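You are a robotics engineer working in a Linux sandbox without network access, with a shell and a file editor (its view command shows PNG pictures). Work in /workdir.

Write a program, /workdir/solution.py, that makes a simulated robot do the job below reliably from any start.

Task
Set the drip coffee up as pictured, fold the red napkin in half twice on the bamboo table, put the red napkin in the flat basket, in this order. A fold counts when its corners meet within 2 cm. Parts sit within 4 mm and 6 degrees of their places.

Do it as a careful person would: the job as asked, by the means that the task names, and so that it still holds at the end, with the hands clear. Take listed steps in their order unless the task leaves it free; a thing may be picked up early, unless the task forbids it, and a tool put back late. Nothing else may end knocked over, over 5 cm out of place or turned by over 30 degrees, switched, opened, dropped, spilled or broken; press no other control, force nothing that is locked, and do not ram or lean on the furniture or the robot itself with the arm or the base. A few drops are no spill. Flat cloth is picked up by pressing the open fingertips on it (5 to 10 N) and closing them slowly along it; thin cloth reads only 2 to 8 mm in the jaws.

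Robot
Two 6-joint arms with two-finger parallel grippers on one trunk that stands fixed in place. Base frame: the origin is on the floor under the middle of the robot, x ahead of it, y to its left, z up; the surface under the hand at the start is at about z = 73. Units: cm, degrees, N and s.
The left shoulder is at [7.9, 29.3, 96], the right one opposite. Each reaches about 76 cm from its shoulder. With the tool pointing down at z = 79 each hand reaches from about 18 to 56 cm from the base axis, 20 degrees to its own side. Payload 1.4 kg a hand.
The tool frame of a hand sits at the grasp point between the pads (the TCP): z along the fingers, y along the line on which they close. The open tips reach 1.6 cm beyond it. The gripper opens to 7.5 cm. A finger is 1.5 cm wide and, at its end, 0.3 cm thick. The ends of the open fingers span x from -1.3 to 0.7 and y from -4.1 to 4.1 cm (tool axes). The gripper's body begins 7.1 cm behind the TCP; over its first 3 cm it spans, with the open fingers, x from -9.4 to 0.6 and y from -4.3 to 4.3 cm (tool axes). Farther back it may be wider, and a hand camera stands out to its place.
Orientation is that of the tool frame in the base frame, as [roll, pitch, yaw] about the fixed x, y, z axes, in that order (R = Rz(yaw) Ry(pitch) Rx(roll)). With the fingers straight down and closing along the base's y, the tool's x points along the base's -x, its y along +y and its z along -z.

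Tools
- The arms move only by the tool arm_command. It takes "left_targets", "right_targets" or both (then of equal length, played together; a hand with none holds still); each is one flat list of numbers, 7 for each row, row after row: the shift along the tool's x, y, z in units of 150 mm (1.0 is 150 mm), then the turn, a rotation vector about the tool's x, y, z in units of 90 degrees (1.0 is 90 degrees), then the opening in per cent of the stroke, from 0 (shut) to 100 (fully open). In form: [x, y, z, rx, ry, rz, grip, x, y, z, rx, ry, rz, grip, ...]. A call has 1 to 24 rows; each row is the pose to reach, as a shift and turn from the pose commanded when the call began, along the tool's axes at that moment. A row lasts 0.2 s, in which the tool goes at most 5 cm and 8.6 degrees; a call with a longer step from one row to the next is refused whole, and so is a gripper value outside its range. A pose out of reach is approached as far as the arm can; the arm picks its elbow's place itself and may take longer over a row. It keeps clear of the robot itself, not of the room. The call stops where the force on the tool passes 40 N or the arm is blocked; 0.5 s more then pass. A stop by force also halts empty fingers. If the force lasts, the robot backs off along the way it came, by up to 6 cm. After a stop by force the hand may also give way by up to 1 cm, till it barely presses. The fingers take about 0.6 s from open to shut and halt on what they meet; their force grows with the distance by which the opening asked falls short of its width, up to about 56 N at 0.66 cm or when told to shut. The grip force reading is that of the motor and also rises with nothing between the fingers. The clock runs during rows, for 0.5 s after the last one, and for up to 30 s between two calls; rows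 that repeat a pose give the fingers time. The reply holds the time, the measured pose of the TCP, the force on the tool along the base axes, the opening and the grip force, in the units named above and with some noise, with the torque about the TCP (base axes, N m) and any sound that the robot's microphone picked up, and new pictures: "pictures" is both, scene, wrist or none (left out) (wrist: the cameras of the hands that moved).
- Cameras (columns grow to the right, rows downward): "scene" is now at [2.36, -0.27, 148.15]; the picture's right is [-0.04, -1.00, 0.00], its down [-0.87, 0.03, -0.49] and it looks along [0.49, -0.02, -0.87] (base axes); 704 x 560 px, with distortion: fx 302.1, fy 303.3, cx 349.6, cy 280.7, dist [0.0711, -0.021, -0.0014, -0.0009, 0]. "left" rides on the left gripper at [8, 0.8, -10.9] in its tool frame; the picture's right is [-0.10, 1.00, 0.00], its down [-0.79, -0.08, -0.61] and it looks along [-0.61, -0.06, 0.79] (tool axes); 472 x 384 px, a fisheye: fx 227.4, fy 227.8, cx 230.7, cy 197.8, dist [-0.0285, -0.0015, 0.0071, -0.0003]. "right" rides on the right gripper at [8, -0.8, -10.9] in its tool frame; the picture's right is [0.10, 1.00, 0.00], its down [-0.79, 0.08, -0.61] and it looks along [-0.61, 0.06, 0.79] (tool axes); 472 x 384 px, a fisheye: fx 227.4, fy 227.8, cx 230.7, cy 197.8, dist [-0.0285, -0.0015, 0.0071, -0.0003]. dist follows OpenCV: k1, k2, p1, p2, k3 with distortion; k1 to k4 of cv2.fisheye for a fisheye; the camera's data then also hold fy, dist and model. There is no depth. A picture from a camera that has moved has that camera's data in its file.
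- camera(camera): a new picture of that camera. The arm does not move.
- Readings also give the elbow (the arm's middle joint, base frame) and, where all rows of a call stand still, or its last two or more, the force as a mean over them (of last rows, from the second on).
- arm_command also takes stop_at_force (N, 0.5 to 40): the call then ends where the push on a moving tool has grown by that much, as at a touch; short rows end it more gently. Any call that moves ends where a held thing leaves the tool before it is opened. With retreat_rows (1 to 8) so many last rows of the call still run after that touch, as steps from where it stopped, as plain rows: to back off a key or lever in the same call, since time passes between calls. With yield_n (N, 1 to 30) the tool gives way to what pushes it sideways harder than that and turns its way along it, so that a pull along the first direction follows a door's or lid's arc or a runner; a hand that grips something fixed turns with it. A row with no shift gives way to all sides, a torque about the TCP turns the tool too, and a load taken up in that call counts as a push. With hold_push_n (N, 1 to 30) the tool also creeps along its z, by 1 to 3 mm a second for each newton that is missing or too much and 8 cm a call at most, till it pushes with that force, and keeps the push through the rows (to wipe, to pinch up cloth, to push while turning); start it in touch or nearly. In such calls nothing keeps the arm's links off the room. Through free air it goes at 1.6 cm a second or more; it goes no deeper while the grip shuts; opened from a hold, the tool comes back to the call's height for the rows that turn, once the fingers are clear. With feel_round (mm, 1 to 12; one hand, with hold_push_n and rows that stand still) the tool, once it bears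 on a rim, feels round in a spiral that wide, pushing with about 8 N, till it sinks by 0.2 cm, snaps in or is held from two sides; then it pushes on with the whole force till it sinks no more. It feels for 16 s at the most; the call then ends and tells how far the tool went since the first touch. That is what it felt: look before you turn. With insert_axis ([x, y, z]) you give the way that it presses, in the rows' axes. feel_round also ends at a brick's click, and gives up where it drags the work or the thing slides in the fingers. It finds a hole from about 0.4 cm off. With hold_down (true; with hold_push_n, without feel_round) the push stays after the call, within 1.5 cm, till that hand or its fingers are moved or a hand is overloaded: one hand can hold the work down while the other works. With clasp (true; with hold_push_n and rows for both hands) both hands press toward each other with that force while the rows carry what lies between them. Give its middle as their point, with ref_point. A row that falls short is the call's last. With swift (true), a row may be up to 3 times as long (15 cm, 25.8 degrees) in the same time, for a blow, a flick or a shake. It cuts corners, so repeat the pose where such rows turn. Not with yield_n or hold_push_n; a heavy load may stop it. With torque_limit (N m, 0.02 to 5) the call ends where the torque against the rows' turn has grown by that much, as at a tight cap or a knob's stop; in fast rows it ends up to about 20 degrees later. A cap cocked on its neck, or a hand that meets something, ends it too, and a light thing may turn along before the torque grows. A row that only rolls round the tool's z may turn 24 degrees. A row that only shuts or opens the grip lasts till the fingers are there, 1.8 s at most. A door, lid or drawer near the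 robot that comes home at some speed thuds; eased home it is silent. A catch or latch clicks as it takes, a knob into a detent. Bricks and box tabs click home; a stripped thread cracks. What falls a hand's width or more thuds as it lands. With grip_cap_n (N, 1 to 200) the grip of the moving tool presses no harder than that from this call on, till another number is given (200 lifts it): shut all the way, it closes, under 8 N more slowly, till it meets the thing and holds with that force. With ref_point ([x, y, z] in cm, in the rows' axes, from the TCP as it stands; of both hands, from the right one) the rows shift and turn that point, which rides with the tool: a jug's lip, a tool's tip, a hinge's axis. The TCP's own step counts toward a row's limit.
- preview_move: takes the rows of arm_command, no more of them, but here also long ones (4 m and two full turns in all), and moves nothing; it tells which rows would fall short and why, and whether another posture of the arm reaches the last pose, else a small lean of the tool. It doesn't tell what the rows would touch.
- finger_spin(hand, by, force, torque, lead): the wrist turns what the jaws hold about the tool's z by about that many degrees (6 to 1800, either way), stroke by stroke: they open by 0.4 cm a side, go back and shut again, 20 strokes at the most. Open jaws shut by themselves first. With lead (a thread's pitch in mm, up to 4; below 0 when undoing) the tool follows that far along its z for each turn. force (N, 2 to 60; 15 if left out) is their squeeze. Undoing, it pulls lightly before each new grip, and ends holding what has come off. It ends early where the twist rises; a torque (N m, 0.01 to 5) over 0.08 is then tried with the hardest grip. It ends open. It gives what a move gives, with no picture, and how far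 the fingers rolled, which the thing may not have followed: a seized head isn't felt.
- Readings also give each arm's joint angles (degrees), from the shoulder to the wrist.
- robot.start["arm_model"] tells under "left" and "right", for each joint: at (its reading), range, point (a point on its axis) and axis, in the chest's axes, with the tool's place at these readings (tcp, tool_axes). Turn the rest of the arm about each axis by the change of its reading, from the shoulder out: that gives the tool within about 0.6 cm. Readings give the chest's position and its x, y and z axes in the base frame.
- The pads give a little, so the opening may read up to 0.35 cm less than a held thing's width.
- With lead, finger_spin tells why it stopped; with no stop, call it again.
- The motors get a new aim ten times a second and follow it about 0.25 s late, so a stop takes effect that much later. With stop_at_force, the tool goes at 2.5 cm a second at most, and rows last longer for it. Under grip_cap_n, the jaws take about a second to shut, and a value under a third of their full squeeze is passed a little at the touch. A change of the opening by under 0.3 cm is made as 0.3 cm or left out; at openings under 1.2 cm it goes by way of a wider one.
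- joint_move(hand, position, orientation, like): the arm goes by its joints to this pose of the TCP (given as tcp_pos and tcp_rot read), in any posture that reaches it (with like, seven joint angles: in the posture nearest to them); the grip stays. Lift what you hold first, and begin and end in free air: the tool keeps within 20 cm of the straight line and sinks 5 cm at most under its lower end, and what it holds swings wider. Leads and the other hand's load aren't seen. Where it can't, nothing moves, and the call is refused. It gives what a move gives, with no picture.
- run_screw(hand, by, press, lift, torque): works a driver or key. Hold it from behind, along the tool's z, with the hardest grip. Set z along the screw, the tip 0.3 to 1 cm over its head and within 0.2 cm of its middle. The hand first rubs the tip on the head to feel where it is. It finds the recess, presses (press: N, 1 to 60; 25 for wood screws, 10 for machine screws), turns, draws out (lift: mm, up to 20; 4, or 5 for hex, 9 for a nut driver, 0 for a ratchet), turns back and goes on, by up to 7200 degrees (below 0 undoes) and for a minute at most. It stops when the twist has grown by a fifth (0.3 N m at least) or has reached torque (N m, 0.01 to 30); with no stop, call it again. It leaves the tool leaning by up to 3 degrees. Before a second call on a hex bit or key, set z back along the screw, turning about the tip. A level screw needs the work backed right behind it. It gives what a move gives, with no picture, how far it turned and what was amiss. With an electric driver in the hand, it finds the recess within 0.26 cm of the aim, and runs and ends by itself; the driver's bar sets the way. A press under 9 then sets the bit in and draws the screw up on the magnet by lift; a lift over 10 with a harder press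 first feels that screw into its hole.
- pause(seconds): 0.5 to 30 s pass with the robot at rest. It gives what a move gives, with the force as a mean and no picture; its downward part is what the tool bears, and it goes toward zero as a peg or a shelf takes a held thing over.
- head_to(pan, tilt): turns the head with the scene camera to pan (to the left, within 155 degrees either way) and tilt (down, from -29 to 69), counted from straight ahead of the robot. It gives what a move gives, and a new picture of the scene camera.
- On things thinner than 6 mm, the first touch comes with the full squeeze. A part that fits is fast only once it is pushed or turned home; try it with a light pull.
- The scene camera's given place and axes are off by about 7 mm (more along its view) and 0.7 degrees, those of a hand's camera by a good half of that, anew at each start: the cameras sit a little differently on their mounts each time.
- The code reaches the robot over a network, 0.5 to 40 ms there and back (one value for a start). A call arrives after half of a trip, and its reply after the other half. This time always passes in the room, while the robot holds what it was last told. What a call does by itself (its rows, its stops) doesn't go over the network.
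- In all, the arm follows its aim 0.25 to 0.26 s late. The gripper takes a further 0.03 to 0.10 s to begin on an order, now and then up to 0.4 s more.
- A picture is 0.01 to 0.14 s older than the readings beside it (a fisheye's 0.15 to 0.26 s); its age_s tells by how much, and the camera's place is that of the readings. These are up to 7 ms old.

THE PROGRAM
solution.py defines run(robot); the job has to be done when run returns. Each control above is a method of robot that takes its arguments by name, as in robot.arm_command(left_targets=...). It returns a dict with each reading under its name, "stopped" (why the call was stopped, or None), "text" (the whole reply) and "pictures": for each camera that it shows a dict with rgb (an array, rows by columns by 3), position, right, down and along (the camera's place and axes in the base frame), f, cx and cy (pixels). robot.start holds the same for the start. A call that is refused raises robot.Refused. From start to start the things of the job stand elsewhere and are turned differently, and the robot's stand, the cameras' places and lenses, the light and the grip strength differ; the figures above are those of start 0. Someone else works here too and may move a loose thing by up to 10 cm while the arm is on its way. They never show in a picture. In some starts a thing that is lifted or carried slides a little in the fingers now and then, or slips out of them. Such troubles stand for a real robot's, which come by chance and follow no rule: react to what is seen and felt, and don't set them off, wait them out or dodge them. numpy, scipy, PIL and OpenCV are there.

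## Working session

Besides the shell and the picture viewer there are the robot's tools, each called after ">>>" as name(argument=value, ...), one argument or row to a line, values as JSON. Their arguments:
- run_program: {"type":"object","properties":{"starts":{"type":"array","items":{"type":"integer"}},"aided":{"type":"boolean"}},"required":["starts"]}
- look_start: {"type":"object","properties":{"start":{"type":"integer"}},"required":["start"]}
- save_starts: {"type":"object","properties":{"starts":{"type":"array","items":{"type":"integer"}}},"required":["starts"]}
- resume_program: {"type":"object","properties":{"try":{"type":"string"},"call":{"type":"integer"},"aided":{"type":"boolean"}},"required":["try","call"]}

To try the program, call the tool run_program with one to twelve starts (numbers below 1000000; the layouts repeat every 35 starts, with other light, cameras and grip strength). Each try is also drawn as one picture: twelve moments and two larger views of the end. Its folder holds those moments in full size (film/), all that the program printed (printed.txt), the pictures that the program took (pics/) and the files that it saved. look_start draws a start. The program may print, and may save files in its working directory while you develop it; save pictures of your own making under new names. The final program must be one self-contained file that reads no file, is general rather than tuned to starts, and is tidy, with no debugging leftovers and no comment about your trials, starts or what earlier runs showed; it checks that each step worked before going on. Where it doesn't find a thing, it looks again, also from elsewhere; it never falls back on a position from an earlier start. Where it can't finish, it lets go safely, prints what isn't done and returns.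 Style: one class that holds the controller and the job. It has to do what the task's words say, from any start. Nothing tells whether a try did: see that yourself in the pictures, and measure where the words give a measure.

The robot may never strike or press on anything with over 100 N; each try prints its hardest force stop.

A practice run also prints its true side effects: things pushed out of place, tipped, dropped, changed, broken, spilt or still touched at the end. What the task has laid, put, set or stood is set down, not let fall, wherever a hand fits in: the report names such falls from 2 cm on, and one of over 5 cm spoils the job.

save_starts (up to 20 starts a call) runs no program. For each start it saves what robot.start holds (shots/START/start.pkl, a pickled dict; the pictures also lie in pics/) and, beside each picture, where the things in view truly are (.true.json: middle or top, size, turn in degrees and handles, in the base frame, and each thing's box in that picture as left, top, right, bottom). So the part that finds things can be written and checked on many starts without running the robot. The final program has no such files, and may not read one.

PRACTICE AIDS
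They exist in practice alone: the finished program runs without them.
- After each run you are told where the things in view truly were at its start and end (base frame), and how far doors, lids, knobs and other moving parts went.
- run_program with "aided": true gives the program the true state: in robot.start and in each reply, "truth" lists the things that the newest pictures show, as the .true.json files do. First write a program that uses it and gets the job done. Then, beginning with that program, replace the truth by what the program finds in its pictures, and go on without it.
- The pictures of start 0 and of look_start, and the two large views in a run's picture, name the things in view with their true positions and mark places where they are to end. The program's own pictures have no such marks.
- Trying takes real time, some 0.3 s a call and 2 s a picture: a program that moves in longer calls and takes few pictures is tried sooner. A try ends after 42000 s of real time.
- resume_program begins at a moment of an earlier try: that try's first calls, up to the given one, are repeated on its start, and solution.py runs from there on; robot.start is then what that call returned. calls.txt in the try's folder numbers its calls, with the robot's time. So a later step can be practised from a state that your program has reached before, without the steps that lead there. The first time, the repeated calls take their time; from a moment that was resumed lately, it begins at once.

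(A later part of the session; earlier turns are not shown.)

```bash
cd /workdir; ls; ls runs | tail -20
```

```text
build.sh
pics
runs
shots
solution.py
src
start0
tmp
019_start138
020_start146
020_start152
020_start161
020_start163
020_start166
020_start173
021_start175
021_start177
021_start186
021_start190
021_start194
021_start195
021_start207
022_start216
022_start219
022_start222
022_start227
022_start233
022_start243
```

```bash
cd /workdir; cat src/70_napkin.py; cat src/45_cloth.py; cat tmp/x2.py; cat tmp/vars.py
```

```text
    # ------------------------------------------------------------ the napkin

    def find_napkin(self):
        """Finds the napkin's corners and the table's edge in the last picture of the scene."""
        picture, eye = self.pictures['scene'], self.eye('scene')
        spots = cloth_spots(picture, eye)
        if len(spots) * PITCH ** 2 < 100:
            raise RuntimeError('not found: napkin')
        self.corners, frame = cloth_corners(spots)
        self.edge = table_edge(picture, eye, frame[1, 3])
        return spots

    def find_open_napkin(self):
        spots = self.find_napkin()
        for quarter in range(4):
            yaw = heading(self.corners[2:].sum(0) - self.corners[:2].sum(0)) + 90 * quarter
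            self.put('napkin', shift(*spots[:, :2].mean(0), TABLE) @ turn(2, yaw), [0.5, 0.5, 0.02, 0.1, 0.1, 2])
            if self.see('scene', 'napkin'):
                self.corners = np.roll(carry(self.pose('napkin'), CORNERS), quarter, 0)
                return
        del self.anchor['napkin']

    def spot_corners(self, hands, which, within=3.0):
        """Corrects these corners of the napkin by the last pictures of the hands, where they show them."""
        for i in which:
            corner = self.corners[i % 4]
            diagonal = sum((corner - other) / norm(corner - other) for other in self.corners[[i % 4 - 1, i % 4 - 3]])
            hand = min(hands, key=lambda hand: norm(self.eye(hand)[:3, 3] - corner))
            picture, eye = self.pictures[hand], self.eye(hand)
            spots = cloth_spots(picture, eye)
            spots = spots[norm(spots - corner, axis=1) < within + 1]
            if len(spots):
                best = spots[np.argmax(spots @ diagonal)]
                around = best + [0.7 * turn(2, angle)[:3, 0] for angle in range(0, 360, 45)]
                if norm(best - corner) < within and sample(picture['clear'], project(picture, carry(invert(eye), around))).min() > 0.9:
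                    self.corners[i % 4] = best + 0.15 * diagonal

    def lead(self, *aims, **options):
        """Moves the hands' fingertips through spots, each hand tilted as its reach and the other hand ask."""
        ways = {hand: [] for hand in aims[0]}
        for aim in aims:
            tools, tilts, _ = ease(aim, self.poses(), self.tilts)
            self.tilts.update(tilts)
            for hand, way in ways.items():
                way.append(self.reading_for(hand, tools[hand]))
        if not self.glide(ways, **options):
            raise RuntimeError('the arms did not get to where they were sent')
        return tools

    def pinch(self, hand, i, facing, gap, deep, hover, holding=None):
        """Gathers a corner between the fingers. holding is the spot and yaw of the other hand, which makes room."""
        def aim(z, swing=0.0):
            yaw = inward(self.corners, i) + swing
            return carry(flat_frame(self.corners[i], yaw), [deep - gap / 2, 0, z]), yaw + 90 * facing

        def over(z):
            return tips_pose(*aim(z, swing), lean, -V['roll'] * (hover - 0.4) / 0.7 * facing)

        guesses = {other: (0, -20, 25 * SIDE[other]) for other in holding or ()}
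        tools, tilts, _ = ease({**(holding or {}), hand: aim(0)}, self.poses(), guesses, [hand], gap=gap)
        self.tilts.update(tilts)
        swing, lean, _ = tilts[hand]
        for other in holding or ():
            self.go(other, tools[other], speed=1.5)
        self.travel(hand, shift(y=-4 * SIDE[hand]) @ over(9), gap=gap, look=True)
        for height in (hover + 3, hover):
            self.spot_corners([hand], [i])
            self.go(hand, over(height), speed=2.0, look=True)
        self.anchor.pop('napkin', None)
        self.spot_corners([hand], [i], 1.0)
        for _ in range(2):
            if norm((over(hover) - self.tool(hand))[:2, 3]) > 0.2:
                self.nudge(hand, over(hover - 0.3))
        self.play({hand: [(self.aim[hand], gap)] * 6}, hold_push_n=7, grip_cap_n=200)
        way = turn(2, inward(self.corners, i) + swing)[:3, 0]
        self.pinched = carry(invert(flat_frame(self.corners[i], heading(way))) @ self.tool(hand), TIPS), swing, lean
        for _ in range(4):
            left = self.reading[hand + '_finger_gap']
            shares = [*np.linspace(0, 1, int(left / 0.35) + 2)[1:], 1, 1]
            if self.play({hand: [(shift(*way * share * left / 2 * V['scoop']) @ self.aim[hand], left * (1 - share))
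                                 for share in shares]}, look=True, hold_push_n=7):
                break
        self.glide({hand: [shift(z=2.5) @ self.aim[hand]]}, gap=0, speed=1.2, look=True)
        self.settle(hand)
        if self.reading[hand + '_finger_gap'] < 0.07:
            raise RuntimeError('the fingers did not catch the napkin')
        return carry(self.tool(hand), TIPS) * [1, 1, 0] + [0, 0, TABLE + 2], aim(0)[1]

    def release(self, tools, facings, opening):
        """Opens the outer fingers, so that the gathered corners fall outward, and lifts the hands."""
        for hand, goal in tools.items():
            for _ in range(2):
                if abs(goal - self.tool(hand))[:3, 3].max() > 0.25:
                    self.nudge(hand, goal)
        self.play({hand: [(shift(z=gap / 3) @ self.aim[hand] @ shift(y=facings[hand] * gap / 2), gap)
                          for gap in [*np.linspace(0, opening, 5)[1:], opening, opening]] for hand in tools}, look=True)
        self.glide({hand: [shift(0, -3 * SIDE[hand], 6) @ self.aim[hand]] for hand in tools}, speed=2.0, look=True)

    def fold(self, site, facings, layers):
        """Lifts the napkin by its near corners, lays its lower half down at the site and the upper half back on it."""
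        def aims(frame, x, z):
            return corner_aims(frame, x, z, width, facings)

        gap, deep, hover = V['gap%d' % layers], V['deep%d' % layers], 0.4 + 0.7 * layers
        self.tilts = {}
        start, width = side_frame(*self.corners[:2]), norm(self.corners[0] - self.corners[1]) - 1.41 * deep - V['slack%d' % layers]
        first = self.pinch('left', 0, facings['left'], gap, deep, hover)
        self.pinch('right', 1, facings['right'], gap + 0.5 * (layers - 1), deep, hover, {'left': first})
        hang = SQUARE - 0.7 * deep
        self.lead(aims(start, 3, 6), aims(start, 6, 18), aims(start, 8, hang + 2), speed=2.0, look=True)
        self.lead(*(aims(blend(start @ shift(8), site @ shift(-2), share), 0, hang + 2) for share in (1 / 3, 2 / 3, 1)), speed=2.0, look=True)
        self.lead(aims(site, 3.5, hang - 3), aims(site, 10, hang - 10), aims(site, 17, hang - 17), speed=1.5, look=True)
        self.corners = carry(site, [[x, y * (width / 2 + 0.7 * deep), 0.2] for x, y in ((0, 1), (0, -1), (15, -1), (15, 1))])
        self.spot_corners(facings, (0, 1), 5)
        for x, z in ((11, 8.5), (5.5, 5)):
            self.lead(aims(side_frame(*self.corners[:2]), x, z), speed=1.5, look=True)
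            self.spot_corners(facings, (0, 1), 2)
        tools = self.lead(aims(side_frame(*self.corners[:2]), 0.7 * deep - V['over%d' % layers], V['low%d' % layers]), speed=1.5, look=True)
        self.release(tools, facings, V['open%d' % layers])

    def first_fold(self):
        self.survey()
        self.find_open_napkin()
        self.fold(strip_site(self.poses(), self.edge), {'left': 1, 'right': 1}, 1)

    def second_fold(self):
        self.survey()
        self.find_napkin()
        self.fold(side_frame(*self.corners[:2]) @ shift(1), {'left': 1, 'right': -1}, 2)

    def stow(self):
        def aims(frame, x, z):
            return {'right': (carry(frame, [x, 0, z]), heading(frame[:2, 0]) + 90)}

        self.survey()
        self.find_napkin()
        self.tilts, deep = {}, V['deep3']
        self.pinch('right', 0, 1, V['gap3'], deep, 2.2)
        start, basket = flat_frame(self.corners[0], inward(self.corners, 0)), self.pose('basket')
        end = basket @ turn(2, -90 * round(heading(basket[:2, 0]) / 90) - 45) @ shift(-10)
        hang = 20.5 - deep
        self.lead(aims(start, deep + 1, 6), aims(start, deep + 6, hang + 6), speed=2.0, look=True)
        self.lead(aims(end, 4, hang + 6), aims(end, 21, hang + 5), speed=2.0, look=True)
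        self.lead(aims(end, 21, hang + 1), aims(end, 17, hang - 2), aims(end, 10, hang - 9), speed=1.5, look=True)
        self.release(self.lead(aims(end, deep, 1.6), speed=1.5, look=True), {'right': 1}, V['open3'])
        self.survey()


# ---------------------------------------------------------------- how the hands hold cloth

TIPS = np.array([0.2, 0, TIP])
SQUARE = 30.3


def tips_pose(spot, yaw, lean, roll=0.0):
    """The tool's pose with its fingertips at a spot; a roll tilts it sideways."""
    return shift(*spot) @ turn(2, yaw) @ turn(0, roll) @ turn(1, 180 - lean) @ shift(*-TIPS)


def strain(hand, pose, gap, poses):
    """What speaks against a pose: joint limits, reach and nearby things."""
    q = joints(hand, pose)
    short = norm((links(hand, q)[-1] - pose)[:3, 3])
    room = clearance([pose], gap, poses, ('table', 'basket'))
    return max(6 - leeway(hand, pose), 0) ** 2 / 5 + 3 * short + 3 * max(1.5 - room, 0) ** 2


def ease(aims, poses, guesses=None, level=(), fixed=None, gap=0.0):
    """For each hand's spot and yaw, the least swing, lean and roll that reach it with ease; and their cost.

    The hands in level keep both fingertips equally high. fixed holds the pose of a hand that stays.
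    """
    def tool(hand, tilt):
        return tips_pose(aims[hand][0], aims[hand][1] + tilt[0], *tilt[1:])

    def own_cost(hand, tilt):
        weights = [1 / 15, 1 / 18, 0] if hand in level else [1 / 30, 1 / 40, 1 / 30]
        return np.sum(((tilt - [0, 10, 0]) * weights) ** 2) + strain(hand, tool(hand, tilt), gap, poses)

    def crowding(tilts):
        tools = {**(fixed or {}), **{hand: tool(hand, tilt) for hand, tilt in tilts.items()}}
        return 3 * max(1.2 - room_between(tools), 0) ** 2 if len(tools) > 1 else 0

    tilts = {hand: np.array((guesses or {}).get(hand, (0, 10, 0)), float) * [1, 1, hand not in level] for hand in aims}
    costs = {hand: own_cost(hand, tilts[hand]) for hand in aims}
    crowd = crowding(tilts)
    for step in (12, 6, 3):
        for _ in range(6):
            before = sum(costs.values()) + crowd
            for hand, i, way in itertools.product(aims, range(3), (step, -step)):
                if i < 2 or hand not in level:
                    trial = {**tilts, hand: tilts[hand] + way * np.eye(3)[i]}
                    cost = own_cost(hand, trial[hand])
                    if cost < costs[hand] + crowd and cost + (jam := crowding(trial)) < costs[hand] + crowd:
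                        tilts, costs[hand], crowd = trial, cost, jam
            if sum(costs.values()) + crowd > before - 1e-6:
                break
    return {hand: tool(hand, tilts[hand]) for hand in aims}, tilts, sum(costs.values()) + crowd


def flat_frame(point, yaw):
    return shift(*point[:2], TABLE) @ turn(2, yaw)


def side_frame(left, right):
    """The frame in the middle of a side with these ends, x pointing into the cloth."""
    return flat_frame((left + right) / 2, heading(left - right) - 90)


def corner_aims(frame, x, z, width, facings):
    """Each hand's spot and yaw for holding the corners of a side, x ahead of its frame and z over it."""
    return {hand: (carry(frame, [x, -SIDE[hand] * width / 2, z]), heading(frame[:2, 0]) + 45 * SIDE[hand] + 90 * facing)
            for hand, facing in facings.items()}


def inward(corners, i):
    """The heading of the diagonal that leads from a corner into the cloth."""
    return heading(sum((other - corners[i]) / norm(other - corners[i]) for other in corners[[i - 1, i - 3]]))


def strip_site(poses, edge):
    """Where the first fold's open side is laid: a frame with x toward the fold, so that the strip points at the robot."""
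    site = flat_frame([0, 0], V['theta'] - 90)
    area = np.array([[x, y, 0] for x in np.linspace(0, 19, 5) for y in np.linspace(-15, 15, 7)])
    site = shift(max(edge + 2, 26) - carry(site, area)[:, 0].min(), poses['server'][1, 3] + 10) @ site
    while any(distance(np.column_stack([carry(site, area), np.full(len(area), 2.5)]), name, pose) < 0
              for name, pose in poses.items() if name in RINGS):
        site = shift(y=1) @ site
    return site

import os
K=os.getcwd().split('start')[-1]
V=dict(theta=25,roll=1,scoop=1,gap1=3.6,deep1=2.7,slack1=.3,over1=.5,low1=.8,open1=3,gap2=4.6,deep2=3.5,slack2=0,over2=.7,low2=1.5,open2=2.5,gap3=6,deep3=4.4,open3=4,coffee=0,cheat=1)
V.update(VARS.get(int(K.split('_')[0]),{}))
def tc(s):
    C=np.array(s.truth['red napkin']['own_corners']);return C
_obs=Dbg.observe
def obs(s,c,p):
    r=_obs(s,c,p)
    if 'red napkin' in s.truth and hasattr(s,'corners'):
        C=tc(s);s.P('    NAP',s.nobs-1,c[0],'0>3',C[0]-C[3],'1>2',C[1]-C[2],'3>2',C[3]-C[2],'0>1',C[0]-C[1],'FR',C[2],'FL',C[3],s.truth['red napkin'].get('lies_open'))
    return r
Dbg.observe=obs
def wrap(name):
    f=getattr(Job,name)
    def g(s,*a,**k):
        r=f(s,*a,**k)
        if name=='spot_corners': s.P('    corners',s.corners[:,:2].ravel())
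        else: s.P('==',name,'done',getattr(s,'pinched',''))
        return r
    setattr(Dbg,name,g)
for n in ('pinch','release'): wrap(n)
def spot(s,hands,which,within=3.0):
    before=s.corners.copy();Job.spot_corners(s,hands,which,within);C=tc(s)
    for i in which:
        k=np.argmin(norm((C-s.corners[i])[:,:2],axis=1)+5*(C[:,2]>74));e=(s.corners[i]-C[k])[:2]
        s.P('    corner',i,'moved',(s.corners[i]-before[i])[:2],'err',e,'of',k)
        if V['cheat'] and len(hands)==2 and within==5:
            k=np.argmin(norm((C-before[i])[:,:2],axis=1)+5*(C[:,2]>75))
            if norm((C[k]-before[i])[:2])<6 and norm((C[k]-s.corners[i])[:2])>1.2: s.corners[i,:2]=C[k,:2];s.P('    CHEAT')
Dbg.spot_corners=spot
def exp(s):
    s.P(V)
    if s.reading['clock']<1:
        for hand in SIDE: s.see_fingers(hand, s.robot.start['pictures'][hand])
        s.attempt(s.survey);s.fixtures['card'] = shift(*s.pose('server')[:3, 3]) @ CARD
    if s.reading['clock']<100 and V['coffee']:
        for name in STACKING: s.attempt(s.place, name)
        for hand in SIDE: s.park(hand)
        s.P('COFFEE DONE at call',s.n);pickle.dump(s.state(),open('coffee.pkl','wb'))
    s.first_fold();s.second_fold();s.stow()
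Dbg.run=exp
_init=Dbg.__init__
def init(s,robot):
    if robot.start['clock']<1: return _init(s,robot)
    import glob
    s.f = open('out.txt', 'w'); s.pk = open('log.pkl', 'wb');s.robot=robot;s.pictures={}
    d=sorted(glob.glob('/workdir/runs/*_start%s/coffee.pkl'%K.split('_')[0]))[-1];st=pickle.load(open(d,'rb'));s.__dict__.update(st);s.nobs=0;s.t0=time.time()
    k=len(BLOCKS)*6-len(s.x);s.x=np.pad(s.x,(0,k));s.spread=np.pad(s.spread,(0,k));s.note(robot.start);s.n=0
    for h in SIDE: s.aim[h]=s.read(h);s.gap[h]=s.reading[h+'_finger_gap'];s.adrift.add(h)
Dbg.__init__=init
VARS={216:{},222:dict(scoop=0.5),233:dict(deep1=3.3,gap1=4.2,theta=15),243:dict(deep2=4.4,gap2=5.4),219:dict(roll=1.4),227:dict(deep2=3,gap2=4,theta=32,scoop=.5)}
```

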